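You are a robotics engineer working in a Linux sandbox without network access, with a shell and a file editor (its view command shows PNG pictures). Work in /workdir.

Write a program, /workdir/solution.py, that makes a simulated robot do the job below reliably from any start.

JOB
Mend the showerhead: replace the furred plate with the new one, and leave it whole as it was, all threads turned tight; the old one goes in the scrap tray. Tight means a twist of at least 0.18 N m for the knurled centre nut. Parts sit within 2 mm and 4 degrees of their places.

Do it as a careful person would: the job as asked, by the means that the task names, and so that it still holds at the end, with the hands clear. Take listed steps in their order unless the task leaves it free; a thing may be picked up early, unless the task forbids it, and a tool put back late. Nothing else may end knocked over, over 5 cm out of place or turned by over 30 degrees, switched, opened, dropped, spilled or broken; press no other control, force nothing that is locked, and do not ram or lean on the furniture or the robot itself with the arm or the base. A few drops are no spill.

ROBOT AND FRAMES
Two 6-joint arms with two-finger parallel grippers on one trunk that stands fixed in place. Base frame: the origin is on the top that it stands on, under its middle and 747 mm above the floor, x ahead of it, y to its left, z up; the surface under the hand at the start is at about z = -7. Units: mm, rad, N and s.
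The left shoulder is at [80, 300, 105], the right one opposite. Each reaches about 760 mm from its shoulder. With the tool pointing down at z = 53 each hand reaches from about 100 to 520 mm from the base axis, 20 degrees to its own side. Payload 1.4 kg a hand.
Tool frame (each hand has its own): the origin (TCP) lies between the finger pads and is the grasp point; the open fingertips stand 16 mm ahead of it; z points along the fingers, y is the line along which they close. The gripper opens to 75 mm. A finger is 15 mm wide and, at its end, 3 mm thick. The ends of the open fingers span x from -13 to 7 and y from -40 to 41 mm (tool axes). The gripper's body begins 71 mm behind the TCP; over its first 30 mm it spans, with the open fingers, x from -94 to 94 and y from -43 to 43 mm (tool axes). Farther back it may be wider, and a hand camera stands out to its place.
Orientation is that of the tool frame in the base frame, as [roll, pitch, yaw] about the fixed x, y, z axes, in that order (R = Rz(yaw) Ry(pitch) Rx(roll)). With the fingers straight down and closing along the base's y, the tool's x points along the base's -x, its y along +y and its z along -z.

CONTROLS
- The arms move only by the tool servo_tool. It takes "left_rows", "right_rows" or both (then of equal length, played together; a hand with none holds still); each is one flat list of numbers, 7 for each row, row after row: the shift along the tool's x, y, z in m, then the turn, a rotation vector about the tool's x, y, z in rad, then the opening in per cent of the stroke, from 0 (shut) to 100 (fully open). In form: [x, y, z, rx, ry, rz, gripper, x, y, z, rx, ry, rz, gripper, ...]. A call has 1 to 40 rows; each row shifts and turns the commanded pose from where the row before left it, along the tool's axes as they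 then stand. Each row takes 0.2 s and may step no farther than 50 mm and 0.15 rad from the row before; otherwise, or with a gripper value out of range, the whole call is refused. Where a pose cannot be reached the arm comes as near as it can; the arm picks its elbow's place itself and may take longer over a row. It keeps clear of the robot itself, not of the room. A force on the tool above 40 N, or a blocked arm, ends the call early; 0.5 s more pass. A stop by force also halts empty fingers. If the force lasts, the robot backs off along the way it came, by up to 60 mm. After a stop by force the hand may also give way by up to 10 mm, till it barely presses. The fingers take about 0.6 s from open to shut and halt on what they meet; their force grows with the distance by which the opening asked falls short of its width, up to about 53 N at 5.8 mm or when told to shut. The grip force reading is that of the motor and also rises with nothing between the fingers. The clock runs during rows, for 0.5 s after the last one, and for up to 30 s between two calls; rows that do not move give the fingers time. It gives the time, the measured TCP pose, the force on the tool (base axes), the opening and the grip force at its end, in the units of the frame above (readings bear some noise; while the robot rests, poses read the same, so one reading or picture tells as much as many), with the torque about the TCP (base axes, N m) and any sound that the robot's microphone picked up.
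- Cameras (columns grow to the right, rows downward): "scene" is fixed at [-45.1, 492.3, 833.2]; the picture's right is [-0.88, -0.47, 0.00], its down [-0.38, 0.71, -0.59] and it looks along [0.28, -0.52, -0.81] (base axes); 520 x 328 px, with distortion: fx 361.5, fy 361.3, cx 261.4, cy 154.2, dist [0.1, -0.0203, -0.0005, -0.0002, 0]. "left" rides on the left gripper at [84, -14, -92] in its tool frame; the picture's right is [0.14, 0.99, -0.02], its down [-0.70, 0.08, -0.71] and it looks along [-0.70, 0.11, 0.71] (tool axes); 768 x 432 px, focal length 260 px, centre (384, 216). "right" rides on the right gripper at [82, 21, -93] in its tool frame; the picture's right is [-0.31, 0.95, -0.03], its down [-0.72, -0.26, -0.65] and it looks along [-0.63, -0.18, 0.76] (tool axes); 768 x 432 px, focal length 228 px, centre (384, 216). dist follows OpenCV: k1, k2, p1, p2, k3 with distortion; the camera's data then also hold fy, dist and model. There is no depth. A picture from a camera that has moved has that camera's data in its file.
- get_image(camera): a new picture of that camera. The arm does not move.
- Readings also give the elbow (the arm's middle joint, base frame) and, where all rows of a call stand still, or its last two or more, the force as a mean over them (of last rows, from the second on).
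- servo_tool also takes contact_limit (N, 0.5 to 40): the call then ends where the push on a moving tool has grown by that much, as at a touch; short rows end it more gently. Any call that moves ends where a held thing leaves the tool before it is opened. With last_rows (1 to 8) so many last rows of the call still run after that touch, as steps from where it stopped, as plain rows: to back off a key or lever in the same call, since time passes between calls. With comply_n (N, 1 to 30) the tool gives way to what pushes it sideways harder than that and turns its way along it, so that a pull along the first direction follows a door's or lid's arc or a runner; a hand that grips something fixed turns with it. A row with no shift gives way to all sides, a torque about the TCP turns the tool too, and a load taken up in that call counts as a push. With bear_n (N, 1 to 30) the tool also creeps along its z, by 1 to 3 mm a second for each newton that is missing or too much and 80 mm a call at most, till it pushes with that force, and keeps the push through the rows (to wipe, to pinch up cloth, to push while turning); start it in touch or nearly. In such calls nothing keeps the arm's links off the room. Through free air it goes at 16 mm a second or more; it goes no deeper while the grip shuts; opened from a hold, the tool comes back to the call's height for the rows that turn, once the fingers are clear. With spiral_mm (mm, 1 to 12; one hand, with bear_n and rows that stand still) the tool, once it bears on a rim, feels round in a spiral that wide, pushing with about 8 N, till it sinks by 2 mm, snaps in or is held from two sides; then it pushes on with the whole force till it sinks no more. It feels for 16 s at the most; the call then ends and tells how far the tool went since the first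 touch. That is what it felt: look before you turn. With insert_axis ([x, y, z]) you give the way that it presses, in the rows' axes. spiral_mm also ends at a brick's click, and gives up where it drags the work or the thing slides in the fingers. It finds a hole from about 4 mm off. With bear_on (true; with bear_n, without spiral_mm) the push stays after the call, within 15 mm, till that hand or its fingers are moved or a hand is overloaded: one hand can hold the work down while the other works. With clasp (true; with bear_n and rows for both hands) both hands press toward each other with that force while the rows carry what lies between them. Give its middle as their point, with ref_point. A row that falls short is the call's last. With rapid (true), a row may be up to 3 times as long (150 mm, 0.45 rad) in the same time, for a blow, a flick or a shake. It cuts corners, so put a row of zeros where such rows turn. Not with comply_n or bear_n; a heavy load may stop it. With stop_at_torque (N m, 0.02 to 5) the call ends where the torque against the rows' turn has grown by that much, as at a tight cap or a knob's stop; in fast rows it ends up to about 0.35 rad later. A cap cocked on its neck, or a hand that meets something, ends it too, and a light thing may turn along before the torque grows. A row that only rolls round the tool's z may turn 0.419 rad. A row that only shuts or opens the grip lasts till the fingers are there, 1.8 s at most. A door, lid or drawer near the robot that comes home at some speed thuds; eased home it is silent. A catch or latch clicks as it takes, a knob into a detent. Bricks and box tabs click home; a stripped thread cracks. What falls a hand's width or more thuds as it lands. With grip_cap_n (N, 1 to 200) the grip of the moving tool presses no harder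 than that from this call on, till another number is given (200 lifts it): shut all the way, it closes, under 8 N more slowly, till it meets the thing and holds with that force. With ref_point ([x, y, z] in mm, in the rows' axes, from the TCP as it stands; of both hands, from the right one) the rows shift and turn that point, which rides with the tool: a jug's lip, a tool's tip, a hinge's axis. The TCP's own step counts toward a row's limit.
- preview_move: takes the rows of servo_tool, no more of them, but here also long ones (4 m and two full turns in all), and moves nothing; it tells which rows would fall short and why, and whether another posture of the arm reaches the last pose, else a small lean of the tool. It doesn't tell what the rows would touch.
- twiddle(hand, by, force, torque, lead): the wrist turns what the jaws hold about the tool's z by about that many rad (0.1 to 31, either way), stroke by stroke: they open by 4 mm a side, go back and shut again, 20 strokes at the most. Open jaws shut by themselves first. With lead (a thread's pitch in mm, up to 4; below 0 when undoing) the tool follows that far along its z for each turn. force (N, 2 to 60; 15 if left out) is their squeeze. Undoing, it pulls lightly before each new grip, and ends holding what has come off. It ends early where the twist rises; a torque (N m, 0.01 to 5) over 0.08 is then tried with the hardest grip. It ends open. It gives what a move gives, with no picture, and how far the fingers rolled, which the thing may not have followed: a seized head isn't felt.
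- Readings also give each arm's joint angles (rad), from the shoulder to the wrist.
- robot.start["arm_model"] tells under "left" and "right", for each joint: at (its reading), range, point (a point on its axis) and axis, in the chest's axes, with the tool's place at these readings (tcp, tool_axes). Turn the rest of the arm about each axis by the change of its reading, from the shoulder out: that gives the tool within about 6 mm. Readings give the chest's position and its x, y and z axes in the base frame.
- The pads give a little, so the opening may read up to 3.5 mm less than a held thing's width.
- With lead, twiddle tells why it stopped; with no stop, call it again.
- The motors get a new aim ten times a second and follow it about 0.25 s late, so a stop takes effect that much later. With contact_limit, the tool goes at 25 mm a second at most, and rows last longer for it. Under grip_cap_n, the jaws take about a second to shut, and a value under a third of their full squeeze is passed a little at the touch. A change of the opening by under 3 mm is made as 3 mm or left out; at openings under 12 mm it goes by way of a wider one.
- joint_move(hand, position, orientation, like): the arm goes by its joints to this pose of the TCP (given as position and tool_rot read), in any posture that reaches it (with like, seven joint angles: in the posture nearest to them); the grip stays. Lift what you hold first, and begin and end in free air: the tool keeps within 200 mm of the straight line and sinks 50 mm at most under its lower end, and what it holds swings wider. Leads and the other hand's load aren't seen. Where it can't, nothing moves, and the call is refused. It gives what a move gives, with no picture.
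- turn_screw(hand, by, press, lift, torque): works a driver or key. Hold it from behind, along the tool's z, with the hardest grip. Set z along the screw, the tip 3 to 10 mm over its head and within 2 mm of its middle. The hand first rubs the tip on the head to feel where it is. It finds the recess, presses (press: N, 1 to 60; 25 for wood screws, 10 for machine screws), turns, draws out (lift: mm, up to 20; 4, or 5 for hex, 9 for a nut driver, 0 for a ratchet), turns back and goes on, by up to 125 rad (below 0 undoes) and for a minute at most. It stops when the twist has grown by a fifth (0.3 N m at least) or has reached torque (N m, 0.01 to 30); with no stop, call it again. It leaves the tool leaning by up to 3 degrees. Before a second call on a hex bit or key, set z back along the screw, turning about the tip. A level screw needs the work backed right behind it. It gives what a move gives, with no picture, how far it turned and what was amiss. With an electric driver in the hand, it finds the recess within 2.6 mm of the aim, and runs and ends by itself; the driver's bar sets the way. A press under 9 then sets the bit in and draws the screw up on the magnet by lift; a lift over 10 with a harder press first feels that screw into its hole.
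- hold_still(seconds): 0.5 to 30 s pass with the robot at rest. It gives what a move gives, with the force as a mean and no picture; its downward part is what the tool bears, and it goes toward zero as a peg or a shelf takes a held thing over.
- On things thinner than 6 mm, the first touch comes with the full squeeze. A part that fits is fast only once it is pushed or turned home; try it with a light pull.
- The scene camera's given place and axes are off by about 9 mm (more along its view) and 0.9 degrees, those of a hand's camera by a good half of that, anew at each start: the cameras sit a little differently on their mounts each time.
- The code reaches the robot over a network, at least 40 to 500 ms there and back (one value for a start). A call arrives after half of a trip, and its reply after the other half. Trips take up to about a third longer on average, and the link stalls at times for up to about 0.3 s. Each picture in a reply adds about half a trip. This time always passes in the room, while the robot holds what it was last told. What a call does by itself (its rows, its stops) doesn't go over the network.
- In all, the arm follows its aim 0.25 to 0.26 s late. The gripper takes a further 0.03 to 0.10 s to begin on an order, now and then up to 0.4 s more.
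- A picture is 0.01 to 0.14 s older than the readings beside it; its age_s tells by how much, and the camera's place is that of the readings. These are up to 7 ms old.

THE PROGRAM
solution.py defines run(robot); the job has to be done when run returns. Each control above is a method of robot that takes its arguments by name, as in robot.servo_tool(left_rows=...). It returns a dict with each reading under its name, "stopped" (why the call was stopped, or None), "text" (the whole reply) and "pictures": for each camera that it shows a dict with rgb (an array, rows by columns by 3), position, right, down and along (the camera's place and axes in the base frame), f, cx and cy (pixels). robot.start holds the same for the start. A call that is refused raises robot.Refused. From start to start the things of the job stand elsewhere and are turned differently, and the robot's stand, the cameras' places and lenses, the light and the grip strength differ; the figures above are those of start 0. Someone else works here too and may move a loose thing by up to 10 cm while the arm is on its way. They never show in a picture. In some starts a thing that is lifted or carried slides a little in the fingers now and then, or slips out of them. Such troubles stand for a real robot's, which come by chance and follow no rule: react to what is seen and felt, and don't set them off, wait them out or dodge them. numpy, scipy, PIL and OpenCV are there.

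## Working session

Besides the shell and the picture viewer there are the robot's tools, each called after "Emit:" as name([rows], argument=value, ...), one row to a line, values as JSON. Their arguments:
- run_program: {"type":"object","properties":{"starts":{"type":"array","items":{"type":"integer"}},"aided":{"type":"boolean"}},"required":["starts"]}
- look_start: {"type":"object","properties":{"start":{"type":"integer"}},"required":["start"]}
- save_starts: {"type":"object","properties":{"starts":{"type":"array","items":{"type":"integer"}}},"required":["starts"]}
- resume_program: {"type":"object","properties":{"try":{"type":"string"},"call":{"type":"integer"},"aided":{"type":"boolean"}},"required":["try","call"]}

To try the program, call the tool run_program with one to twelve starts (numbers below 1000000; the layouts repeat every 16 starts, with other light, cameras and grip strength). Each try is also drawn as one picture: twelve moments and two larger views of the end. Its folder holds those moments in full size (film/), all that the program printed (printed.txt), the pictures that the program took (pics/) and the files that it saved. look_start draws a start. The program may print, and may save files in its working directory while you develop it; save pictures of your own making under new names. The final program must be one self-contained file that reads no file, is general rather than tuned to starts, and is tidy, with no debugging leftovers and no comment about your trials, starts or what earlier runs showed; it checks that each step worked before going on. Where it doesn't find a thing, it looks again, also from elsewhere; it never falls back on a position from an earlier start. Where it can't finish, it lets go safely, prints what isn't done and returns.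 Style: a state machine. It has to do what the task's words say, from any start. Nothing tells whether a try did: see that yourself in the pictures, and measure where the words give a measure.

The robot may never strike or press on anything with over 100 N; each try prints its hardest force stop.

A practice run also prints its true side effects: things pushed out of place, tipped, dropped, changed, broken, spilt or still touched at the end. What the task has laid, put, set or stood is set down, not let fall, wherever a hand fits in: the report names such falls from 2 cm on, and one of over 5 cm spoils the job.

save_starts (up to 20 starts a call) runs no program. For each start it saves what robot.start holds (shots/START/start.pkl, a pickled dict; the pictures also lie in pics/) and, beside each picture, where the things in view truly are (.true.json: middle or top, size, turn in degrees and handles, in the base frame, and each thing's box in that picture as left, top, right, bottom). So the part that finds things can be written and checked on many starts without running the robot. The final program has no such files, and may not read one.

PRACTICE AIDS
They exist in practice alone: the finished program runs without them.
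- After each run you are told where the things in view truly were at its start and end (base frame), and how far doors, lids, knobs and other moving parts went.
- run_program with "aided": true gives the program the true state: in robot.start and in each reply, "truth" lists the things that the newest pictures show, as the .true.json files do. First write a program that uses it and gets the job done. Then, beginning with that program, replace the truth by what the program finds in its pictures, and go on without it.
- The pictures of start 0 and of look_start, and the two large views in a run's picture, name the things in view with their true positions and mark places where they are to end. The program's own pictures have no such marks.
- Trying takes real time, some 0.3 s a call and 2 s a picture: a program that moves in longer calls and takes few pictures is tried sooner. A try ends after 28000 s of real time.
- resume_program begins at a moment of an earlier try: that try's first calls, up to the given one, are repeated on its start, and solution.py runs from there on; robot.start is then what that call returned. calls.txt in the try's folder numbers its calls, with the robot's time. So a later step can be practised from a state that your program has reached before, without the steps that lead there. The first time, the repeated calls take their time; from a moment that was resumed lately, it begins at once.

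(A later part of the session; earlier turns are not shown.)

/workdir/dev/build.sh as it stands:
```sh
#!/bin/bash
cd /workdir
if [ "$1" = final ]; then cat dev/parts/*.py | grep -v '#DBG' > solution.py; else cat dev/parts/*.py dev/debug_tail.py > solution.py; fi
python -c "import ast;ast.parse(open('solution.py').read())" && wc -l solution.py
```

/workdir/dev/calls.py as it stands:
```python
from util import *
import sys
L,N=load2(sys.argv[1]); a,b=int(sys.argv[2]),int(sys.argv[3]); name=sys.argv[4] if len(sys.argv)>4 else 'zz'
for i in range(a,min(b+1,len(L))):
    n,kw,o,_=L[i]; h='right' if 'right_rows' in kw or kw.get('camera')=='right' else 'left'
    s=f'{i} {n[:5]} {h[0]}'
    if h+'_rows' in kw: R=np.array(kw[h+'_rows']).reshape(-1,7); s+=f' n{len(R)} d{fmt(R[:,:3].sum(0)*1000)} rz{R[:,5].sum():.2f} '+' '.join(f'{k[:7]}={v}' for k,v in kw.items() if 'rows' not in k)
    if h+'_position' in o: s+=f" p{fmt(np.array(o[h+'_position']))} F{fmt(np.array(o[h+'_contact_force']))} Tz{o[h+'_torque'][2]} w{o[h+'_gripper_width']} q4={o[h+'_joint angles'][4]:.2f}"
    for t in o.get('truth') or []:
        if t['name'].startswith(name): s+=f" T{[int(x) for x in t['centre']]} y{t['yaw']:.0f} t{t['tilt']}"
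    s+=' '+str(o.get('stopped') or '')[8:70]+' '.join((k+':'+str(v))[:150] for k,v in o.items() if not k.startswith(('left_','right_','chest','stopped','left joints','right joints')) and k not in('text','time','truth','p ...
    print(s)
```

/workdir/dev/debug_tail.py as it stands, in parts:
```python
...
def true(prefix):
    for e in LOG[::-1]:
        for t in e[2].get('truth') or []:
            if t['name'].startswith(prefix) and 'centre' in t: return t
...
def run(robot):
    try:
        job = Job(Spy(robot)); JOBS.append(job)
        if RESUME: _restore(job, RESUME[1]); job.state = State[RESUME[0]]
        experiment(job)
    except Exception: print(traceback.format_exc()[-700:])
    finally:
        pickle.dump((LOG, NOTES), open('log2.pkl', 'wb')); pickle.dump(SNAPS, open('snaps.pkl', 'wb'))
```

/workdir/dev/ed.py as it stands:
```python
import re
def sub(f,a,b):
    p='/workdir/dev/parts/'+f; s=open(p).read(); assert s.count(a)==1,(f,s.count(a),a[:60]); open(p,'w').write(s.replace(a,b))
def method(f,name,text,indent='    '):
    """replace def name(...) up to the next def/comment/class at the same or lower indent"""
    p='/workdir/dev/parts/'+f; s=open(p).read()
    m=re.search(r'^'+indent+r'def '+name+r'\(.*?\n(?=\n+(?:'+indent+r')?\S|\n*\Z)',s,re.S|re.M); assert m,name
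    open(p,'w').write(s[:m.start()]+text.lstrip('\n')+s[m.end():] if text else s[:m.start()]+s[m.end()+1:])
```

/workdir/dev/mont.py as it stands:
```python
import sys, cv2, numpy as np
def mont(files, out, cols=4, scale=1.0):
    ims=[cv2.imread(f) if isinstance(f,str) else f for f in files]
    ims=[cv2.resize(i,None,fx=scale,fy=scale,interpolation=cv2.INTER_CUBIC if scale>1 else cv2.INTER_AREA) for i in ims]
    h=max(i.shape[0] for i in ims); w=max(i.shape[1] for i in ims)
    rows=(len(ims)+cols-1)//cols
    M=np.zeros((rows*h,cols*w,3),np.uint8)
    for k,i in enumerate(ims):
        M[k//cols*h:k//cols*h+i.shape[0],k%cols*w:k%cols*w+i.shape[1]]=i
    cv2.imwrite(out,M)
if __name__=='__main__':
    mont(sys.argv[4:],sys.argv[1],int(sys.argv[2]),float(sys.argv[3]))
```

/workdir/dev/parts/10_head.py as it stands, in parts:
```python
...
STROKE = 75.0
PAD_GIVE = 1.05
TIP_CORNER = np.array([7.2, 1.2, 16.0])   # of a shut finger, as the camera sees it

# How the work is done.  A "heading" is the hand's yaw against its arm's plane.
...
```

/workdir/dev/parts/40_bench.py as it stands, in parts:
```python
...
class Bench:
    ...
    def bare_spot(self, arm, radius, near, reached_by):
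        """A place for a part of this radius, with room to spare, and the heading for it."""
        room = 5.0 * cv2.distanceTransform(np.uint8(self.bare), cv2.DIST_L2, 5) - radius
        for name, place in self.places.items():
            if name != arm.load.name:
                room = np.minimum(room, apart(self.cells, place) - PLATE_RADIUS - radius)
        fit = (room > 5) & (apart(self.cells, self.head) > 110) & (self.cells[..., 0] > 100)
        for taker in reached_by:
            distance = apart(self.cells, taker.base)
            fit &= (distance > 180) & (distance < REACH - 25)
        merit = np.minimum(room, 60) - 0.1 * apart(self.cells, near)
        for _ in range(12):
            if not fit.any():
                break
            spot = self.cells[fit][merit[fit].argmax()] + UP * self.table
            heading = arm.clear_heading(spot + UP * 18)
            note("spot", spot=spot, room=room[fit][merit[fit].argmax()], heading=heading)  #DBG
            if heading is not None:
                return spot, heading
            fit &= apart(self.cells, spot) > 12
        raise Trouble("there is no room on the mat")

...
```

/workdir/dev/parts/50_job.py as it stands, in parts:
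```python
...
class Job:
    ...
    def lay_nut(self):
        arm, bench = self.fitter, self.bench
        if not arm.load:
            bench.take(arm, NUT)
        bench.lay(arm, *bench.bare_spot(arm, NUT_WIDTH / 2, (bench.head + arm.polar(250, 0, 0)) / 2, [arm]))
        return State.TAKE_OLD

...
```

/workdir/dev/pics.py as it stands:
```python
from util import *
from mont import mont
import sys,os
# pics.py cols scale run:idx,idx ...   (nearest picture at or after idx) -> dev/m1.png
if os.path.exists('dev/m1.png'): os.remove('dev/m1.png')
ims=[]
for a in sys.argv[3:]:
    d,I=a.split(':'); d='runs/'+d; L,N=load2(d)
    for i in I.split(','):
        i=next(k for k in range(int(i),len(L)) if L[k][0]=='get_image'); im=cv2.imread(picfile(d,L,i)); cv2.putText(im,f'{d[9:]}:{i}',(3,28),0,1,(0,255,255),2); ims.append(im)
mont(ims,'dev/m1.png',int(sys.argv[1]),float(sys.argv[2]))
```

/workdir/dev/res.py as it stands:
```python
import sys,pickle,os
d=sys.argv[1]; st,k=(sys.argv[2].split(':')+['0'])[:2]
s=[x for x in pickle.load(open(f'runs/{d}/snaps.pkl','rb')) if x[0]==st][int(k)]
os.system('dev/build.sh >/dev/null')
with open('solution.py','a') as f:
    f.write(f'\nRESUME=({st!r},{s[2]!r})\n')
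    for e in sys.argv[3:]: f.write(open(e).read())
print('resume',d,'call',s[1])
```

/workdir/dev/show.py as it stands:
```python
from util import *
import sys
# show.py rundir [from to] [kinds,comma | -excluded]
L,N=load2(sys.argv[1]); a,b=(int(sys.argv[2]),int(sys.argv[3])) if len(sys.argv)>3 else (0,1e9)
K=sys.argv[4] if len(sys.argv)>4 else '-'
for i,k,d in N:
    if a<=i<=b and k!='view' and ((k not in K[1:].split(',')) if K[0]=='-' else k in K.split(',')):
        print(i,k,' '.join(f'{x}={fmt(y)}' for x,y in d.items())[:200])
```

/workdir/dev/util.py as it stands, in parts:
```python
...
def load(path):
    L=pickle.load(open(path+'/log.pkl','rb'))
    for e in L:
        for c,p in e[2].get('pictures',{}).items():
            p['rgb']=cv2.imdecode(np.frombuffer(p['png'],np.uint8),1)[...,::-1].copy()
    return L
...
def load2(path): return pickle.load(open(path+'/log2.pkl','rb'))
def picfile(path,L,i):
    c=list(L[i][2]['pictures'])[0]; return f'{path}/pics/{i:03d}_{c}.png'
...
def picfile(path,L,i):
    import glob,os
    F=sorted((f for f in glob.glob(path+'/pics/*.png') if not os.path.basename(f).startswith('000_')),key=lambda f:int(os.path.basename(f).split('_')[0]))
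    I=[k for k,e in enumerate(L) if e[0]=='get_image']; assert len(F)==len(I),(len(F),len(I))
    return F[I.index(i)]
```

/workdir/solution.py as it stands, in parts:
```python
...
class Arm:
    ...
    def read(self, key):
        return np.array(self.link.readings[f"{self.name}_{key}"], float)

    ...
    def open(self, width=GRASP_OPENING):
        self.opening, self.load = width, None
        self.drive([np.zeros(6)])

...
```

Emit:
run_program(starts=[2,128,134,137,139,143], aided=true)

```text
start 2: the program ran to its end; ended at 0 s after 0 calls; force stops 0; side effects: none; picture: runs/018_start2/film.png
truly, at the start (base frame, mm): new plate middle [307.0, 363.0, 2.0], turned -75.0 degrees; knurled centre nut middle [260.0, 147.0, 72.0], turned 144.0 degrees; furred plate middle [260.0, 147.0, 55.0], turned -89.0 degrees; scrap tray top [259.0, -210.0, -3.0], turned -70.0 degrees; scrap tray middle [259.0, -210.0, 5.0], turned -70.0 degrees; polishing cloth middle [606.0, -404.0, 3.0], turned -95.0 degrees; leaflet middle [497.0, -10.0, 118.0], turned -103.0 degrees; cream cleaner middle [633.0, 585.0, 88.0], turned -86.0 degrees
truly, at the end (base frame, mm): new plate middle [307.0, 363.0, 2.0], turned -75.0 degrees; knurled centre nut middle [260.0, 147.0, 72.0], turned 144.0 degrees; furred plate middle [260.0, 147.0, 55.0], turned -89.0 degrees; scrap tray top [259.0, -210.0, -3.0], turned -70.0 degrees; scrap tray middle [259.0, -210.0, 5.0], turned -70.0 degrees; polishing cloth middle [606.0, -404.0, 3.0], turned -95.0 degrees; leaflet middle [497.0, -10.0, 118.0], turned -103.0 degrees; cream cleaner middle [633.0, 585.0, 88.0], turned -86.0 degrees
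  ~~~~^^^^^^^^^^^^^^^^^^^^^^^^^^^^^^^^
  File "solution.py", line 1236, in note
    SNAPS.append((kw['state'], len(LOG) - 1, _snap(JOBS[0])))
                                             ~~~~~^^^^^^^^^
  File "solution.py", line 1228, in _snap
    return zlib.compress(pickle.dumps([f(job, ('arms', 'bench')), f(job.bench, ('arms', 'cells'))] + [f(a, ('link', 'chain')) for a in job.arms] + [f(a.chain, ()) for a in job.arms]))
                         ~~~~~~~~~~~~^^^^^^^^^^^^^^^^^^^^^^^^^^^^^^^^^^^^^^^^^^^^^^^^^^^^^^^^^^^^^^^^^^^^^^^^^^^^^^^^^^^^^^^^^^^^^^^^^^^^^^^^^^^^^^^^^^^^^^^^^^^^^^^^^^^^^^^^^^^^^^^^^
_pickle.PicklingError: Can't pickle <enum 'State'>: import of module '<run_path>' failed

start 128: the program ran to its end; ended at 0 s after 0 calls; force stops 0; side effects: none; picture: runs/018_start128/film.png
truly, at the start (base frame, mm): new plate middle [214.0, 308.0, 3.0], turned -82.0 degrees; knurled centre nut middle [253.0, 119.0, 77.0], turned -91.0 degrees; furred plate middle [253.0, 119.0, 58.0], turned -83.0 degrees; scrap tray top [239.0, -238.0, -3.0], turned -117.0 degrees; scrap tray middle [239.0, -238.0, 5.0], turned -117.0 degrees; polishing cloth middle [657.0, -396.0, 3.0], turned -89.0 degrees; leaflet middle [548.0, 10.0, 136.0], turned -92.0 degrees; cream cleaner middle [496.0, 650.0, 95.0], turned -58.0 degrees
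truly, at the end (base frame, mm): new plate middle [214.0, 308.0, 3.0], turned -82.0 degrees; knurled centre nut middle [253.0, 119.0, 77.0], turned -91.0 degrees; furred plate middle [253.0, 119.0, 58.0], turned -83.0 degrees; scrap tray top [239.0, -238.0, -3.0], turned -117.0 degrees; scrap tray middle [239.0, -238.0, 5.0], turned -117.0 degrees; polishing cloth middle [657.0, -396.0, 3.0], turned -89.0 degrees; leaflet middle [548.0, 10.0, 136.0], turned -92.0 degrees; cream cleaner middle [496.0, 650.0, 95.0], turned -58.0 degrees
  ~~~~^^^^^^^^^^^^^^^^^^^^^^^^^^^^^^^^
  File "solution.py", line 1236, in note
    SNAPS.append((kw['state'], len(LOG) - 1, _snap(JOBS[0])))
                                             ~~~~~^^^^^^^^^
  File "solution.py", line 1228, in _snap
    return zlib.compress(pickle.dumps([f(job, ('arms', 'bench')), f(job.bench, ('arms', 'cells'))] + [f(a, ('link', 'chain')) for a in job.arms] + [f(a.chain, ()) for a in job.arms]))
                         ~~~~~~~~~~~~^^^^^^^^^^^^^^^^^^^^^^^^^^^^^^^^^^^^^^^^^^^^^^^^^^^^^^^^^^^^^^^^^^^^^^^^^^^^^^^^^^^^^^^^^^^^^^^^^^^^^^^^^^^^^^^^^^^^^^^^^^^^^^^^^^^^^^^^^^^^^^^^^
_pickle.PicklingError: Can't pickle <enum 'State'>: import of module '<run_path>' failed

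start 134: the program ran to its end; ended at 0 s after 0 calls; force stops 0; side effects: none; picture: runs/018_start134/film.png
truly, at the start (base frame, mm): new plate middle [299.0, 199.0, 2.0], turned 103.0 degrees; knurled centre nut middle [238.0, 51.0, 83.0], turned -53.0 degrees; furred plate middle [238.0, 51.0, 61.0], turned -87.0 degrees; scrap tray top [226.0, -292.0, -5.0], turned -98.0 degrees; leaflet middle [505.0, -125.0, 122.0], turned -90.0 degrees; scrap tray middle [226.0, -292.0, 3.0], turned -98.0 degrees; polishing cloth middle [606.0, -496.0, 1.0], turned -93.0 degrees; cream cleaner middle [549.0, 577.0, 87.0], turned -102.0 degrees
truly, at the end (base frame, mm): new plate middle [299.0, 199.0, 2.0], turned 103.0 degrees; knurled centre nut middle [238.0, 51.0, 83.0], turned -53.0 degrees; furred plate middle [238.0, 51.0, 61.0], turned -87.0 degrees; scrap tray top [226.0, -292.0, -5.0], turned -98.0 degrees; leaflet middle [505.0, -125.0, 122.0], turned -90.0 degrees; scrap tray middle [226.0, -292.0, 3.0], turned -98.0 degrees; polishing cloth middle [606.0, -496.0, 1.0], turned -93.0 degrees; cream cleaner middle [549.0, 577.0, 87.0], turned -102.0 degrees
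  ~~~~^^^^^^^^^^^^^^^^^^^^^^^^^^^^^^^^
  File "solution.py", line 1236, in note
    SNAPS.append((kw['state'], len(LOG) - 1, _snap(JOBS[0])))
                                             ~~~~~^^^^^^^^^
  File "solution.py", line 1228, in _snap
    return zlib.compress(pickle.dumps([f(job, ('arms', 'bench')), f(job.bench, ('arms', 'cells'))] + [f(a, ('link', 'chain')) for a in job.arms] + [f(a.chain, ()) for a in job.arms]))
                         ~~~~~~~~~~~~^^^^^^^^^^^^^^^^^^^^^^^^^^^^^^^^^^^^^^^^^^^^^^^^^^^^^^^^^^^^^^^^^^^^^^^^^^^^^^^^^^^^^^^^^^^^^^^^^^^^^^^^^^^^^^^^^^^^^^^^^^^^^^^^^^^^^^^^^^^^^^^^^
_pickle.PicklingError: Can't pickle <enum 'State'>: import of module '<run_path>' failed

start 137: the program ran to its end; ended at 0 s after 0 calls; force stops 0; side effects: none; picture: runs/018_start137/film.png
truly, at the start (base frame, mm): new plate middle [165.0, -6.0, 2.0], turned 7.0 degrees; knurled centre nut middle [299.0, 79.0, 83.0], turned -107.0 degrees; furred plate middle [299.0, 79.0, 62.0], turned -75.0 degrees; scrap tray top [340.0, -311.0, -4.0], turned -75.0 degrees; scrap tray middle [340.0, -311.0, 4.0], turned -75.0 degrees; leaflet middle [561.0, 42.0, 120.0], turned -69.0 degrees; cream cleaner middle [479.0, 594.0, 89.0], turned -41.0 degrees; polishing cloth middle [771.0, -382.0, 2.0], turned -81.0 degrees
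truly, at the end (base frame, mm): new plate middle [165.0, -6.0, 2.0], turned 7.0 degrees; knurled centre nut middle [299.0, 79.0, 83.0], turned -107.0 degrees; furred plate middle [299.0, 79.0, 62.0], turned -75.0 degrees; scrap tray top [340.0, -311.0, -4.0], turned -75.0 degrees; scrap tray middle [340.0, -311.0, 4.0], turned -75.0 degrees; leaflet middle [561.0, 42.0, 120.0], turned -69.0 degrees; cream cleaner middle [479.0, 594.0, 89.0], turned -41.0 degrees; polishing cloth middle [771.0, -382.0, 2.0], turned -81.0 degrees
  ~~~~^^^^^^^^^^^^^^^^^^^^^^^^^^^^^^^^
  File "solution.py", line 1236, in note
    SNAPS.append((kw['state'], len(LOG) - 1, _snap(JOBS[0])))
                                             ~~~~~^^^^^^^^^
  File "solution.py", line 1228, in _snap
    return zlib.compress(pickle.dumps([f(job, ('arms', 'bench')), f(job.bench, ('arms', 'cells'))] + [f(a, ('link', 'chain')) for a in job.arms] + [f(a.chain, ()) for a in job.arms]))
                         ~~~~~~~~~~~~^^^^^^^^^^^^^^^^^^^^^^^^^^^^^^^^^^^^^^^^^^^^^^^^^^^^^^^^^^^^^^^^^^^^^^^^^^^^^^^^^^^^^^^^^^^^^^^^^^^^^^^^^^^^^^^^^^^^^^^^^^^^^^^^^^^^^^^^^^^^^^^^^
_pickle.PicklingError: Can't pickle <enum 'State'>: import of module '<run_path>' failed

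start 139: the program ran to its end; ended at 0 s after 0 calls; force stops 0; side effects: none; picture: runs/018_start139/film.png
truly, at the start (base frame, mm): new plate middle [250.0, 211.0, 2.0], turned -3.0 degrees; knurled centre nut middle [371.0, 72.0, 73.0], turned 90.0 degrees; furred plate middle [371.0, 72.0, 55.0], turned -100.0 degrees; scrap tray middle [264.0, -253.0, 6.0], turned -126.0 degrees; leaflet middle [580.0, -28.0, 130.0], turned -104.0 degrees; polishing cloth middle [614.0, -533.0, 3.0], turned -106.0 degrees
truly, at the end (base frame, mm): new plate middle [250.0, 211.0, 2.0], turned -3.0 degrees; knurled centre nut middle [371.0, 72.0, 73.0], turned 90.0 degrees; furred plate middle [371.0, 72.0, 55.0], turned -100.0 degrees; scrap tray middle [264.0, -253.0, 6.0], turned -126.0 degrees; leaflet middle [580.0, -28.0, 130.0], turned -104.0 degrees; polishing cloth middle [614.0, -533.0, 3.0], turned -106.0 degrees
  ~~~~^^^^^^^^^^^^^^^^^^^^^^^^^^^^^^^^
  File "solution.py", line 1236, in note
    SNAPS.append((kw['state'], len(LOG) - 1, _snap(JOBS[0])))
                                             ~~~~~^^^^^^^^^
  File "solution.py", line 1228, in _snap
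    return zlib.compress(pickle.dumps([f(job, ('arms', 'bench')), f(job.bench, ('arms', 'cells'))] + [f(a, ('link', 'chain')) for a in job.arms] + [f(a.chain, ()) for a in job.arms]))
                         ~~~~~~~~~~~~^^^^^^^^^^^^^^^^^^^^^^^^^^^^^^^^^^^^^^^^^^^^^^^^^^^^^^^^^^^^^^^^^^^^^^^^^^^^^^^^^^^^^^^^^^^^^^^^^^^^^^^^^^^^^^^^^^^^^^^^^^^^^^^^^^^^^^^^^^^^^^^^^
_pickle.PicklingError: Can't pickle <enum 'State'>: import of module '<run_path>' failed

start 143: the program ran to its end; ended at 0 s after 0 calls; force stops 0; side effects: none; picture: runs/018_start143/film.png
truly, at the start (base frame, mm): new plate middle [199.0, 216.0, 8.0], turned 71.0 degrees; knurled centre nut middle [351.0, 128.0, 78.0], turned -89.0 degrees; furred plate middle [351.0, 128.0, 61.0], turned -89.0 degrees; scrap tray top [375.0, -232.0, 3.0], turned -116.0 degrees; scrap tray middle [375.0, -232.0, 12.0], turned -116.0 degrees; leaflet middle [604.0, 102.0, 128.0], turned -79.0 degrees; polishing cloth middle [704.0, -419.0, 9.0], turned -95.0 degrees
truly, at the end (base frame, mm): new plate middle [199.0, 216.0, 8.0], turned 71.0 degrees; knurled centre nut middle [351.0, 128.0, 78.0], turned -89.0 degrees; furred plate middle [351.0, 128.0, 61.0], turned -89.0 degrees; scrap tray top [375.0, -232.0, 3.0], turned -116.0 degrees; scrap tray middle [375.0, -232.0, 12.0], turned -116.0 degrees; leaflet middle [604.0, 102.0, 128.0], turned -79.0 degrees; polishing cloth middle [704.0, -419.0, 9.0], turned -95.0 degrees
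  ~~~~^^^^^^^^^^^^^^^^^^^^^^^^^^^^^^^^
  File "solution.py", line 1236, in note
    SNAPS.append((kw['state'], len(LOG) - 1, _snap(JOBS[0])))
                                             ~~~~~^^^^^^^^^
  File "solution.py", line 1228, in _snap
    return zlib.compress(pickle.dumps([f(job, ('arms', 'bench')), f(job.bench, ('arms', 'cells'))] + [f(a, ('link', 'chain')) for a in job.arms] + [f(a.chain, ()) for a in job.arms]))
                         ~~~~~~~~~~~~^^^^^^^^^^^^^^^^^^^^^^^^^^^^^^^^^^^^^^^^^^^^^^^^^^^^^^^^^^^^^^^^^^^^^^^^^^^^^^^^^^^^^^^^^^^^^^^^^^^^^^^^^^^^^^^^^^^^^^^^^^^^^^^^^^^^^^^^^^^^^^^^^
_pickle.PicklingError: Can't pickle <enum 'State'>: import of module '<run_path>' failed
```

```bash
cd /workdir && sed -i "s/f(job, ('arms', 'bench'))/f(job, ('arms', 'bench', 'state'))/; s/print(traceback.format_exc()\[-700:\])/print('\\\\n'.join(l[:150] for l in traceback.format_exc().splitlines() if '^^' not in l)[-400:])/" dev/debug_tail.py && cat > dev/smoke.py <<'EOF'
# replays a logged run against solution.py as far as the calls agree in kind; checks for undefined names
import runpy,pickle,os,sys,ast,builtins,cv2
from util import picfile
src=open('/workdir/solution.py').read(); tree=ast.parse(src)
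names={n.id for n in ast.walk(tree) if isinstance(n,ast.Name) and isinstance(n.ctx,ast.Load)}
defs={n.id for n in ast.walk(tree) if isinstance(n,ast.Name) and not isinstance(n.ctx,ast.Load)}|{n.name for n in ast.walk(tree) if isinstance(n,(ast.FunctionDef,ast.ClassDef,ast.ExceptHandler))}|{n.arg for n in ast.walk(tree) if isinstance(n,ast.arg)}|{a.asname or a.name for n in ast.walk(tree) if isinstance(n,(ast.Import,ast.ImportFrom)) for a in n.names}
print('undefined',names-defs-set(dir(builtins)))
d='/workdir/runs/017_start112'; L,N=pickle.load(open(d+'/log2.pkl','rb'))
class End(BaseException): pass
class R:
    start=L[0][2]; Refused=KeyError; i=0
    def __getattr__(s,n):
        def f(**kw):
            R.i+=1
            if R.i>=len(L) or L[R.i][0]!=n or R.i>int((sys.argv+[60])[1]): raise End
            o=dict(L[R.i][2])
            if n=='get_image': o['pictures']={c:dict(p,rgb=cv2.imread(picfile(d,L,R.i))[...,::-1]) for c,p in o['pictures'].items()}
            return o
        return f
os.chdir('/tmp')
try: runpy.run_path('/workdir/solution.py')['run'](R())
except End: pass
print('replayed',R.i)
EOF
dev/build.sh; python dev/smoke.py
```

```text
1260 solution.py
undefined set()
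replayed 61
```

Emit:
run_program(starts=[2,128,134,137,139,143], aided=true)

```text
start 2: the program ran to its end; ended at 763 s after 447 calls; force stops 0; side effects: none; picture: runs/019_start2/film.png
truly, at the start (base frame, mm): new plate middle [307.0, 363.0, 2.0], turned -75.0 degrees; knurled centre nut middle [260.0, 147.0, 72.0], turned 144.0 degrees; furred plate middle [260.0, 147.0, 55.0], turned -89.0 degrees; scrap tray top [259.0, -210.0, -3.0], turned -70.0 degrees; scrap tray middle [259.0, -210.0, 5.0], turned -70.0 degrees; polishing cloth middle [606.0, -404.0, 3.0], turned -95.0 degrees; leaflet middle [497.0, -10.0, 118.0], turned -103.0 degrees; cream cleaner middle [633.0, 585.0, 88.0], turned -86.0 degrees
truly, at the end (base frame, mm): new plate middle [259.0, 148.0, 55.0], turned -49.0 degrees; knurled centre nut middle [260.0, 147.0, 72.0], turned 43.0 degrees; furred plate middle [253.0, -212.0, 6.0], turned 114.0 degrees; scrap tray top [259.0, -210.0, -3.0], turned -70.0 degrees; scrap tray middle [259.0, -210.0, 5.0], turned -70.0 degrees; polishing cloth middle [606.0, -404.0, 3.0], turned -95.0 degrees; cream cleaner flip lid middle [633.0, 585.0, 188.0], turned to -0.0 degrees (shut 0.0, open 150.0)
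truly, parts that move: cream cleaner flip lid turns from 0 (shut) to 150 (open) degrees: -0 at the start, -0 to -0 on the way, -0 at the end
Trouble while laying the furred plate in the tray: the furred plate slipped out of the fingers.
Trouble while taking the furred plate: the furred plate is not where it was.
The showerhead is mended.

start 128: the program ran to its end; ended at 812 s after 487 calls; force stops 0; side effects: none; picture: runs/019_start128/film.png
truly, at the start (base frame, mm): new plate middle [214.0, 308.0, 3.0], turned -82.0 degrees; knurled centre nut middle [253.0, 119.0, 77.0], turned -91.0 degrees; furred plate middle [253.0, 119.0, 58.0], turned -83.0 degrees; scrap tray top [239.0, -238.0, -3.0], turned -117.0 degrees; scrap tray middle [239.0, -238.0, 5.0], turned -117.0 degrees; polishing cloth middle [657.0, -396.0, 3.0], turned -89.0 degrees; leaflet middle [548.0, 10.0, 136.0], turned -92.0 degrees; cream cleaner middle [496.0, 650.0, 95.0], turned -58.0 degrees
truly, at the end (base frame, mm): new plate middle [253.0, 120.0, 58.0], turned -84.0 degrees; knurled centre nut middle [253.0, 119.0, 76.0], turned -38.0 degrees; furred plate middle [237.0, -242.0, 7.0], turned 100.0 degrees; scrap tray top [239.0, -238.0, -3.0], turned -117.0 degrees; scrap tray middle [239.0, -238.0, 5.0], turned -117.0 degrees
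Trouble while taking the new plate: the fingers did not close on the new plate.
The showerhead is mended.

start 134: the program ran to its end; ended at 764 s after 455 calls; force stops 0; side effects: none; picture: runs/019_start134/film.png
truly, at the start (base frame, mm): new plate middle [299.0, 199.0, 2.0], turned 103.0 degrees; knurled centre nut middle [238.0, 51.0, 83.0], turned -53.0 degrees; furred plate middle [238.0, 51.0, 61.0], turned -87.0 degrees; scrap tray top [226.0, -292.0, -5.0], turned -98.0 degrees; leaflet middle [505.0, -125.0, 122.0], turned -90.0 degrees; scrap tray middle [226.0, -292.0, 3.0], turned -98.0 degrees; polishing cloth middle [606.0, -496.0, 1.0], turned -93.0 degrees; cream cleaner middle [549.0, 577.0, 87.0], turned -102.0 degrees
truly, at the end (base frame, mm): new plate middle [237.0, 51.0, 61.0], turned 152.0 degrees; knurled centre nut middle [238.0, 51.0, 80.0], turned -34.0 degrees; furred plate middle [221.0, -285.0, 5.0], turned 55.0 degrees; scrap tray top [226.0, -292.0, -5.0], turned -98.0 degrees; scrap tray middle [226.0, -292.0, 3.0], turned -98.0 degrees; leaflet middle [506.0, -133.0, 122.0], turned -90.0 degrees; polishing cloth middle [606.0, -496.0, 1.0], turned -93.0 degrees
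truly, parts that move: cream cleaner flip lid turns from 0 (shut) to 150 (open) degrees: -0 at the start, -0 to -0 on the way, -0 at the end
The showerhead is mended.

start 137: the program ran to its end; ended at 420 s after 204 calls; force stops 0; side effects: the hand isn't clear of sh nut; picture: runs/019_start137/film.png
truly, at the start (base frame, mm): new plate middle [165.0, -6.0, 2.0], turned 7.0 degrees; knurled centre nut middle [299.0, 79.0, 83.0], turned -107.0 degrees; furred plate middle [299.0, 79.0, 62.0], turned -75.0 degrees; scrap tray top [340.0, -311.0, -4.0], turned -75.0 degrees; scrap tray middle [340.0, -311.0, 4.0], turned -75.0 degrees; leaflet middle [561.0, 42.0, 120.0], turned -69.0 degrees; cream cleaner middle [479.0, 594.0, 89.0], turned -41.0 degrees; polishing cloth middle [771.0, -382.0, 2.0], turned -81.0 degrees
truly, at the end (base frame, mm): new plate middle [165.0, -6.0, 2.0], turned 7.0 degrees; knurled centre nut middle [310.0, 225.0, 9.0], turned 68.0 degrees; furred plate middle [299.0, 79.0, 62.0], turned -75.0 degrees; scrap tray top [340.0, -311.0, -4.0], turned -75.0 degrees; scrap tray middle [340.0, -311.0, 4.0], turned -75.0 degrees; leaflet middle [561.0, 42.0, 120.0], turned -69.0 degrees; cream cleaner middle [479.0, 594.0, 89.0], turned -41.0 degrees
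truly, parts that move: cream cleaner flip lid turns from 0 (shut) to 150 (open) degrees: -0 at the start, -0 to -0 on the way, -0 at the end
Trouble while laying the nut aside: the nut does not show in the fingers.
Trouble while laying the nut aside: the nut does not show in the fingers.
Trouble while laying the nut aside: the nut does not show in the fingers.
Trouble while laying the nut aside: the nut does not show in the fingers.
Trouble while laying the nut aside: the nut does not show in the fingers.
Trouble while laying the nut aside: the nut does not show in the fingers.
Not done: laying the nut aside; taking the furred plate; laying the furred plate in the tray; taking the new plate; seating the new plate; taking the nut; starting the nut on its thread; tightening the nut; checking the finished work
The left arm could not be parked: the nut slipped out of the fingers.

start 139: the program ran to its end; ended at 734 s after 436 calls; force stops 0; side effects: none; picture: runs/019_start139/film.png
truly, at the start (base frame, mm): new plate middle [250.0, 211.0, 2.0], turned -3.0 degrees; knurled centre nut middle [371.0, 72.0, 73.0], turned 90.0 degrees; furred plate middle [371.0, 72.0, 55.0], turned -100.0 degrees; scrap tray middle [264.0, -253.0, 6.0], turned -126.0 degrees; leaflet middle [580.0, -28.0, 130.0], turned -104.0 degrees; polishing cloth middle [614.0, -533.0, 3.0], turned -106.0 degrees
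truly, at the end (base frame, mm): new plate middle [370.0, 73.0, 55.0], turned 67.0 degrees; knurled centre nut middle [371.0, 72.0, 72.0], turned -32.0 degrees; furred plate middle [266.0, -268.0, 6.0], turned 95.0 degrees; scrap tray middle [264.0, -253.0, 6.0], turned -126.0 degrees; polishing cloth middle [614.0, -533.0, 3.0], turned -106.0 degrees
The showerhead is mended.

start 143: the program ran to its end; ended at 730 s after 458 calls; force stops 0; side effects: none; picture: runs/019_start143/film.png
truly, at the start (base frame, mm): new plate middle [199.0, 216.0, 8.0], turned 71.0 degrees; knurled centre nut middle [351.0, 128.0, 78.0], turned -89.0 degrees; furred plate middle [351.0, 128.0, 61.0], turned -89.0 degrees; scrap tray top [375.0, -232.0, 3.0], turned -116.0 degrees; scrap tray middle [375.0, -232.0, 12.0], turned -116.0 degrees; leaflet middle [604.0, 102.0, 128.0], turned -79.0 degrees; polishing cloth middle [704.0, -419.0, 9.0], turned -95.0 degrees
truly, at the end (base frame, mm): new plate middle [350.0, 129.0, 61.0], turned 118.0 degrees; knurled centre nut middle [351.0, 128.0, 78.0], turned -1.0 degrees; furred plate middle [372.0, -242.0, 12.0], turned 98.0 degrees; scrap tray top [375.0, -232.0, 3.0], turned -116.0 degrees; scrap tray middle [375.0, -232.0, 12.0], turned -116.0 degrees
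Trouble while taking the furred plate: the furred plate is not where it was.
The showerhead is mended.
```

```bash
cd /workdir && python dev/summ.py 019 2>&1 | cut -c1-230; python dev/calls.py runs/019_start137 183 204 knu | cut -c1-190 | grep -v previ; python - <<'EOF'
import sys; sys.path.insert(0,'dev')
from util import *
L,N=load2('runs/019_start134'); last=None
for i,e in enumerate(L):
    for t in e[2].get('truth') or []:
        if t['name']=='leaflet':
            if t['centre']!=last: print(i,t)
            last=t['centre']
print([(i,k['state']) for i,t,k in N if t=='state'])
EOF
```

```text
2: s 0.944/0.923 tab -5/0.946 tab -10 wn 30.77 hub (25.2 25.2 25.2) lay (-0 2) tau[-0.43 0.23 -0.19] in[-0.84 -0.54 -0.32] on[0.6 -0.5 -4.9] sta[4.3 -4.7 -4.1] tq(0.1 0.22 0.29 0.3 0.29 0.34 0.47) nh 30.1>28.9 room(61 47)
    TROUBLE 193 the furred plate slipped out of the fingers
    TROUBLE 203 the furred plate is not where it was
128: s 0.989/0.987 tab -7/0.994 tab -8 wn 32.36 hub (25.6 26.2 29.8 26.2) lay (0 4 1) tau[-0.85 -0.06 -0.32] in[0.00 -0.21 -0.54] on[1.0 -0.6 -2.1] sta[-2.0 -0.8 -2.3] tq(0.13 0.29 0.33 0.39 0.42) nh 30.5>29.2 room(60 52)
    TROUBLE 295 the fingers did not close on the new plate
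134: s 1.067/1.051 tab -5/1.074 tab -9 wn 35.00 hub (27.4 28.9 28.3) lay (-0 3 -1) tau[-0.99 -0.75 0.16] in[-0.62 -0.24 -0.45] on[0.7 -0.4 -4.2] sta[3.6 -4.6 -5.3] tq(0.2 0.04 0.05 0.15 0.27 0.25 0.42) nh 32.0>29.5 room(60 32)
137: s 1.078/1.064 tab -6/1.083 tab -10 wn 35.35 hub () lay () tq() nh 29.8>36.7 room(61 61 61 61 61 61)
    TROUBLE 191 the nut does not show in the fingers
    TROUBLE 193 the nut does not show in the fingers
    TROUBLE 195 the nut does not show in the fingers
    TROUBLE 197 the nut does not show in the fingers
    TROUBLE 199 the nut does not show in the fingers
    TROUBLE 201 the nut does not show in the fingers
139: s 0.944/0.941 tab -6/0.956 tab -9 wn 31.09 hub (25.2 25.2 24.1) lay (-1 2 0) tau[-0.69 0.22 0.07] in[0.10 0.69 0.09] on[-0.1 -0.8 -5.8] sta[1.8 -2.6 -6.9] tq(0.08 0.26 0.36 0.53) nh 29.7>28.6 room(60 64)
143: s 0.944/0.921 tab 6/0.952 tab -0 wn 30.94 hub (25.5 25.5 23.7) lay (-3 -2 -3) tau[-0.5 -1.3 0.3] in[0.64 -0.04 -0.77] on[0.8 -0.3 -4.7] sta[-1.2 -2.9 -8.8] tq(0.22 0.34 0.29 0.41) nh 29.3>28.5 room(63 62)
    TROUBLE 230 the furred plate is not where it was
    slide 288 {new plate [1.5 0.3 18.9] [-0.00 -0.01 -1.00] 1} {new plate [1.2 0.3 22.6] [0.05 -0.01 -1.00] 1}
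183 servo l n1 d[1.2 0.2 0.7] rz-0.00  p[294.2 83.7 98.1] F[0.3 -1.1 1.0] Tz-0.03 w56.4 q4=1.21 T[299, 79, 90] y7 t0 
184 servo l n2 d[0.00 0.00 0.00] rz0.00 grip_ca=22.0 p[295.4 83.1 98.0] F[0.4 -0.9 2.0] Tz0.04 w34.8 q4=1.21 T[299, 79, 90] y7 t0 
185 servo l n20 d[-9.3 4.4 -0.1] rz-2.81  p[303.3 79.1 98.6] F[4.3 -2.6 2.7] Tz-0.02 w34.8 q4=1.24 T[298, 79, 90] y168 t1 
186 servo l n1 d[-0.1 -0.0 -4.0] rz0.00  p[302.6 79.4 98.7] F[-0.4 0.8 -1.9] Tz-0.07 w34.8 q4=1.24 T[298, 79, 90] y168 t1 
187 servo l n1 d[-0.1 -0.0 -4.0] rz0.00  p[301.9 80.4 101.8] F[1.4 -1.4 -0.1] Tz-0.03 w34.8 q4=1.26 T[297, 80, 93] y168 t1 
188 servo l n1 d[-0.1 0.0 -4.0] rz0.00  p[300.3 82.0 104.8] F[1.0 -1.7 -1.9] Tz0.0 w34.8 q4=1.28 T[295, 82, 96] y168 t1 
190 servo l n22 d[-30.3 135.2 76.6] rz0.95  p[306.7 223.0 39.2] F[-0.8 0.0 5.0] Tz0.01 w21.0 q4=0.95 T[309, 223, 10] y67 t90 
191 get_i l T[310, 225, 9] y62 t92 
193 get_i l T[309, 224, 9] y66 t90 
195 get_i l T[309, 224, 9] y67 t90 
197 get_i l T[310, 224, 9] y67 t90 
199 get_i l T[310, 224, 9] y67 t90 
201 get_i l T[310, 224, 9] y67 t90 
202 servo l n1 d[0.2 0.1 4.0] rz0.00  p[306.3 227.6 42.9] F[-0.30 0.30 -0.40] Tz0.0 w0.0 q4=0.97 T[310, 225, 9] y68 t90 in row 1 (left hand): the held thing left the tool; the comman
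203 servo r n1 d[0.00 0.00 0.00] rz0.00  p[213.5 -425.4 155.7] F[-0.50 0.40 -0.20] Tz-0.03 w56.4 q4=1.45 T[310, 225, 9] y68 t90 
204 servo r n3 d[-1.7 -3.0 -4.3] rz0.00  p[212.0 -427.8 157.6] F[-0.3 2.5 -2.3] Tz0.01 w56.4 q4=1.46 T[310, 225, 9] y68 t90 
0 {'name': 'leaflet', 'centre': [505.0, -125.0, 122.0], 'size': [415.0, 190.0, 262.0], 'yaw': -90.0, 'tilt': 0, 'foot_top_z': [-9.0, 253.0]}
167 {'name': 'leaflet', 'centre': [506.0, -126.0, 122.0], 'size': [415.0, 190.0, 262.0], 'yaw': -90.0, 'tilt': 0, 'foot_top_z': [-9.0, 253.0]}
171 {'name': 'leaflet', 'centre': [506.0, -127.0, 122.0], 'size': [415.0, 190.0, 262.0], 'yaw': -90.0, 'tilt': 0, 'foot_top_z': [-9.0, 253.0]}
179 {'name': 'leaflet', 'centre': [506.0, -132.0, 122.0], 'size': [415.0, 190.0, 262.0], 'yaw': -90.0, 'tilt': 0, 'foot_top_z': [-9.0, 253.0]}
180 {'name': 'leaflet', 'centre': [506.0, -133.0, 122.0], 'size': [415.0, 190.0, 262.0], 'yaw': -90.0, 'tilt': 0, 'foot_top_z': [-9.0, 253.0]}
[(0, 'PREPARE'), (25, 'SURVEY'), (51, 'MEASURE'), (84, 'UNSCREW'), (165, 'LAY_NUT'), (180, 'TAKE_OLD'), (194, 'SCRAP_OLD'), (207, 'TAKE_OLD'), (225, 'SCRAP_OLD'), (251, 'TAKE_NEW'), (272, 'FIT_NEW'), (299, 'TAKE_NUT'), (316, 'START_NUT'), (342, 'TIGHTEN'), (444, 'CHECK')]
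```

```bash
cd /workdir && python dev/calls.py runs/019_start134 166 181 knu | cut -c1-170 | grep -v previ; python dev/show.py runs/019_start134 160 200 spot; python dev/pics.py 2 0.9 019_start137:191 019_start134:168 && echo ok; for r in 015 019; do for d in runs/${r}_*; do echo -n "${d#runs/} "; python dev/show.py $d 0 999 spot | cut -d' ' -f3- | head -2 | tr '\n' '|'; echo; done; done
```

```text
167 servo l n22 d[-171.9 86.3 76.5] rz0.84  p[408.8 151.5 37.2] F[-0.80 0.30 0.20] Tz0.04 w34.6 q4=1.13 T[407, 151, 31] y54 t1 
168 get_i l T[407, 151, 31] y54 t1 
169 servo l n1 d[5.3 1.2 9.3] rz0.01  p[404.7 153.8 29.3] F[-0.3 -1.7 1.5] Tz0.03 w34.6 q4=1.12 T[402, 153, 23] y54 t1 
170 servo l n1 d[0.3 0.4 4.0] rz0.00  p[404.3 154.6 24.8] F[0.4 1.2 0.7] Tz0.02 w34.6 q4=1.10 T[402, 154, 19] y54 t1 
171 servo l n1 d[-0.1 0.0 4.0] rz0.00  p[405.1 154.3 21.6] F[-0.6 -0.9 1.7] Tz0.05 w34.6 q4=1.09 T[403, 154, 16] y54 t1 
172 servo l n1 d[0.4 -0.0 4.0] rz-0.00  p[404.0 154.7 16.0] F[-2.1 0.6 0.4] Tz0.04 w34.6 q4=1.07 T[402, 155, 10] y54 t1 
173 servo l n1 d[-0.3 0.0 4.0] rz0.00  p[404.1 154.5 14.4] F[-0.3 -0.1 1.4] Tz-0.01 w34.6 q4=1.06 T[402, 154, 8] y54 t1 
174 servo l n1 d[-0.2 0.1 4.0] rz-0.00  p[404.1 155.8 7.8] F[-4.9 1.0 -0.8] Tz0.06 w34.6 q4=1.05 T[402, 155, 2] y54 t1 
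175 servo l n1 d[-0.6 -0.6 4.0] rz0.00  p[404.3 154.9 7.7] F[5.0 -2.0 3.7] Tz-0.01 w34.6 q4=1.04 T[402, 155, 2] y54 t1 
176 servo l n1 d[-0.2 -0.1 4.0] rz-0.00  p[403.7 154.5 7.3] F[-1.3 0.5 6.2] Tz-0.07 w34.6 q4=1.03 T[402, 156, 2] y54 t1 
177 servo l n1 d[-0.4 0.2 4.0] rz-0.00  p[404.1 155.1 7.2] F[2.9 -0.4 8.1] Tz-0.01 w34.6 q4=1.03 T[402, 156, 2] y54 t1 
178 servo l n1 d[-0.1 -0.0 -5.0] rz0.00  p[404.0 154.7 7.5] F[-1.6 0.4 2.3] Tz0.02 w34.6 q4=1.03 T[402, 155, 2] y54 t1 
179 servo l n1 d[0.00 0.00 0.00] rz0.00  p[403.0 151.0 8.0] F[-0.1 0.5 4.3] Tz0.04 w55.4 q4=1.03 T[402, 154, 0] y54 t0 
180 servo l n3 d[-0.4 -0.7 -45.0] rz0.00  p[402.4 155.9 37.8] F[-1.7 1.4 -2.1] Tz-0.02 w55.6 q4=1.18 T[402, 154, 0] y54 t0 
181 servo l n19 d[161.0 -96.9 -93.7] rz-0.85  p[239.6 50.9 132.3] F[2.5 -2.1 1.3] Tz-0.03 w55.6 q4=1.36 T[402, 154, 0] y54 t0 
166 spot spot=[405.0 155.0 -9.4] room=60.1 heading=0
195 spot spot=[105.0 100.0 -9.4] room=31.6 heading=0
ok
015_start10 spot=[325.0 170.0 -8.8] room=62.1 heading=0|spot=[195.0 0.0 -8.8] room=64.5 heading=0|
015_start11 spot=[380.0 200.0 -8.4] room=64.1 heading=0|spot=[200.0 0.0 -8.4] room=62.9 heading=0|
015_start12 spot=[320.0 230.0 -7.0] room=60.1 heading=0|spot=[170.0 15.0 -7.0] room=60.6 heading=-0|
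015_start13 spot=[415.0 140.0 -0.4] room=60.9 heading=0|spot=[190.0 5.0 -0.4] room=61.3 heading=0|
015_start14 spot=[395.0 155.0 -7.4] room=61.1 heading=0|spot=[155.0 10.0 -7.4] room=60.8 heading=0|
015_start15 spot=[330.0 255.0 0.6] room=63.2 heading=0|spot=[195.0 0.0 0.6] room=62.3 heading=0|
015_start25 spot=[290.0 220.0 -10.6] room=60.1 heading=0|spot=[135.0 105.0 -10.6] room=33.1 heading=0|
015_start41 spot=[290.0 220.0 -10.4] room=60.1 heading=0|spot=[135.0 105.0 -10.4] room=31.2 heading=0|
015_start8 spot=[420.0 195.0 -7.0] room=60.1 heading=0|spot=[185.0 0.0 -7.0] room=62 heading=0|
015_start9 spot=[290.0 220.0 -10.1] room=60.1 heading=0|spot=[135.0 105.0 -10.1] room=37.2 heading=0|
019_start128 spot=[330.0 255.0 -8.4] room=60.1 heading=0|spot=[110.0 90.0 -8.4] room=52.2 heading=0|
019_start134 spot=[405.0 155.0 -9.4] room=60.1 heading=0|spot=[105.0 100.0 -9.4] room=31.6 heading=0|
019_start137 spot=[305.0 225.0 -9.9] room=61.2 heading=0|spot=[305.0 225.0 -9.9] room=61.2 heading=0|
019_start139 spot=[380.0 200.0 -8.8] room=60.1 heading=0|spot=[200.0 0.0 -8.8] room=63.9 heading=0|
019_start143 spot=[330.0 255.0 -0.1] room=63.2 heading=0|spot=[200.0 0.0 -0.1] room=62.1 heading=0|
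019_start2 spot=[360.0 250.0 -10.0] room=61.2 heading=0|spot=[125.0 70.0 -10.0] room=47.4 heading=0|
```

View /workdir/dev/m1.png

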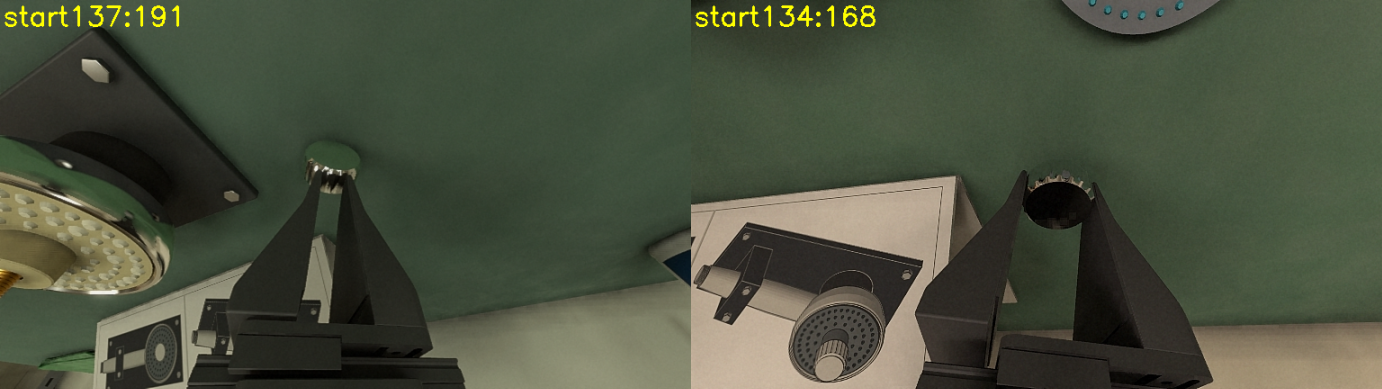

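View /workdir/runs/019_start134/film.png

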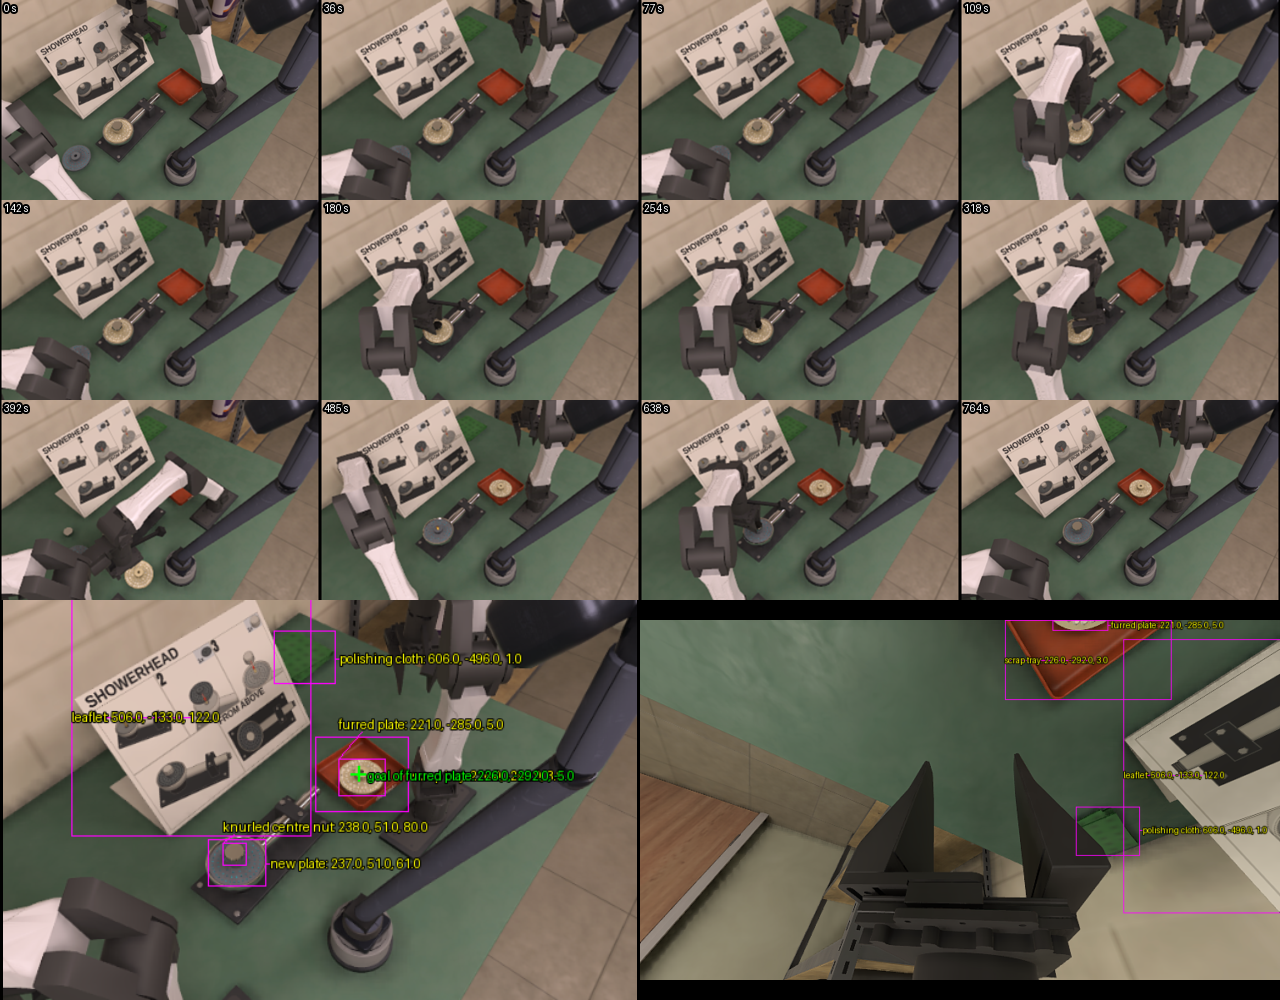

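```bash
cd /workdir
cd dev && python - <<'EOF'
from ed import *
sub('40_bench.py','merit = np.minimum(room, 60) - 0.1','merit = np.minimum(room + radius, HAND_RADIUS) - 0.1')
sub('10_head.py','PAD_GIVE = 1.05\n','PAD_GIVE = 1.05\nHAND_RADIUS = 120.0        # round the TCP, with a margin\n')
EOF
cd ..; cat > dev/x_slip.py <<'EOF'
def experiment(job):
    try: job.lay_nut()
    except Trouble as t: print(t)
    print(true('knu')['centre'], true('knu')['tilt'], job.fitter.width)
EOF
python dev/res.py 019_start137 LAY_NUT dev/x_slip.py; python dev/calls.py runs/019_start2 188 194 fur | cut -c1-230 | grep -v previ; python - <<'EOF'
import sys; sys.path.insert(0,'dev')
from util import *
for d,i in (('019_start2',193),('015_start14',231),('019_start137',190),('019_start137',202)):
    L,N=load2('runs/'+d); o=L[i][2]; print(o['stopped'],[l for l in o['text'].splitlines() if not l.startswith(('left_','right_','chest','truth','left j','right j'))][:4])
EOF
```

```text
resume 019_start137 call 188
188 servo l n1 d[-0.92 -0.07 0.49] rz-0.00  p[258.9 147.0 67.4] F[2.4 -1.2 3.9] Tz0.04 w55.8 q4=1.08 T[260, 148, 55] y-89 t0 
189 servo l n2 d[0.00 0.00 0.00] rz0.00 grip_ca=22.0 p[259.0 147.1 67.2] F[-0.3 -0.1 3.2] Tz0.0 w25.2 q4=1.08 T[259, 148, 55] y-90 t0 
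190 get_i l T[259, 148, 55] y-90 t0 
191 servo l n11 d[-0.6 -0.1 -42.6] rz0.00  p[258.2 148.4 100.8] F[-0.4 -0.6 -1.9] Tz0.02 w25.2 q4=1.23 T[258, 149, 88] y-90 t1 
193 servo l n33 d[94.0 -88.9 64.6] rz2.04  p[136.7 76.8 60.2] F[0.10 -0.70 -0.40] Tz0.0 w13.7 q4=1.05 T[144, 85, 2] y168 t0 in row 30 (left hand): the held thing left the tool; the comma
194 servo l n17 d[-85.7 88.2 -58.6] rz-1.91  p[259.9 146.8 122.3] F[3.9 -3.5 1.9] Tz-0.02 w0.0 q4=1.30 T[144, 85, 2] y168 t0 
stopped in row 30 (left hand): the held thing left the tool; the commanded pose is now the measured one ['time: 380.8', 'stopped in row 30 (left hand): the held thing left the tool; the commanded pose is now the measured one']
stopped in row 7 (right hand): the held thing left the tool; the commanded pose is now the measured one ['time: 422.0', 'stopped in row 7 (right hand): the held thing left the tool; the commanded pose is now the measured one']
None ['time: 410.7']
stopped in row 1 (left hand): the held thing left the tool; the commanded pose is now the measured one ['time: 416.8', 'stopped in row 1 (left hand): the held thing left the tool; the commanded pose is now the measured one']
```

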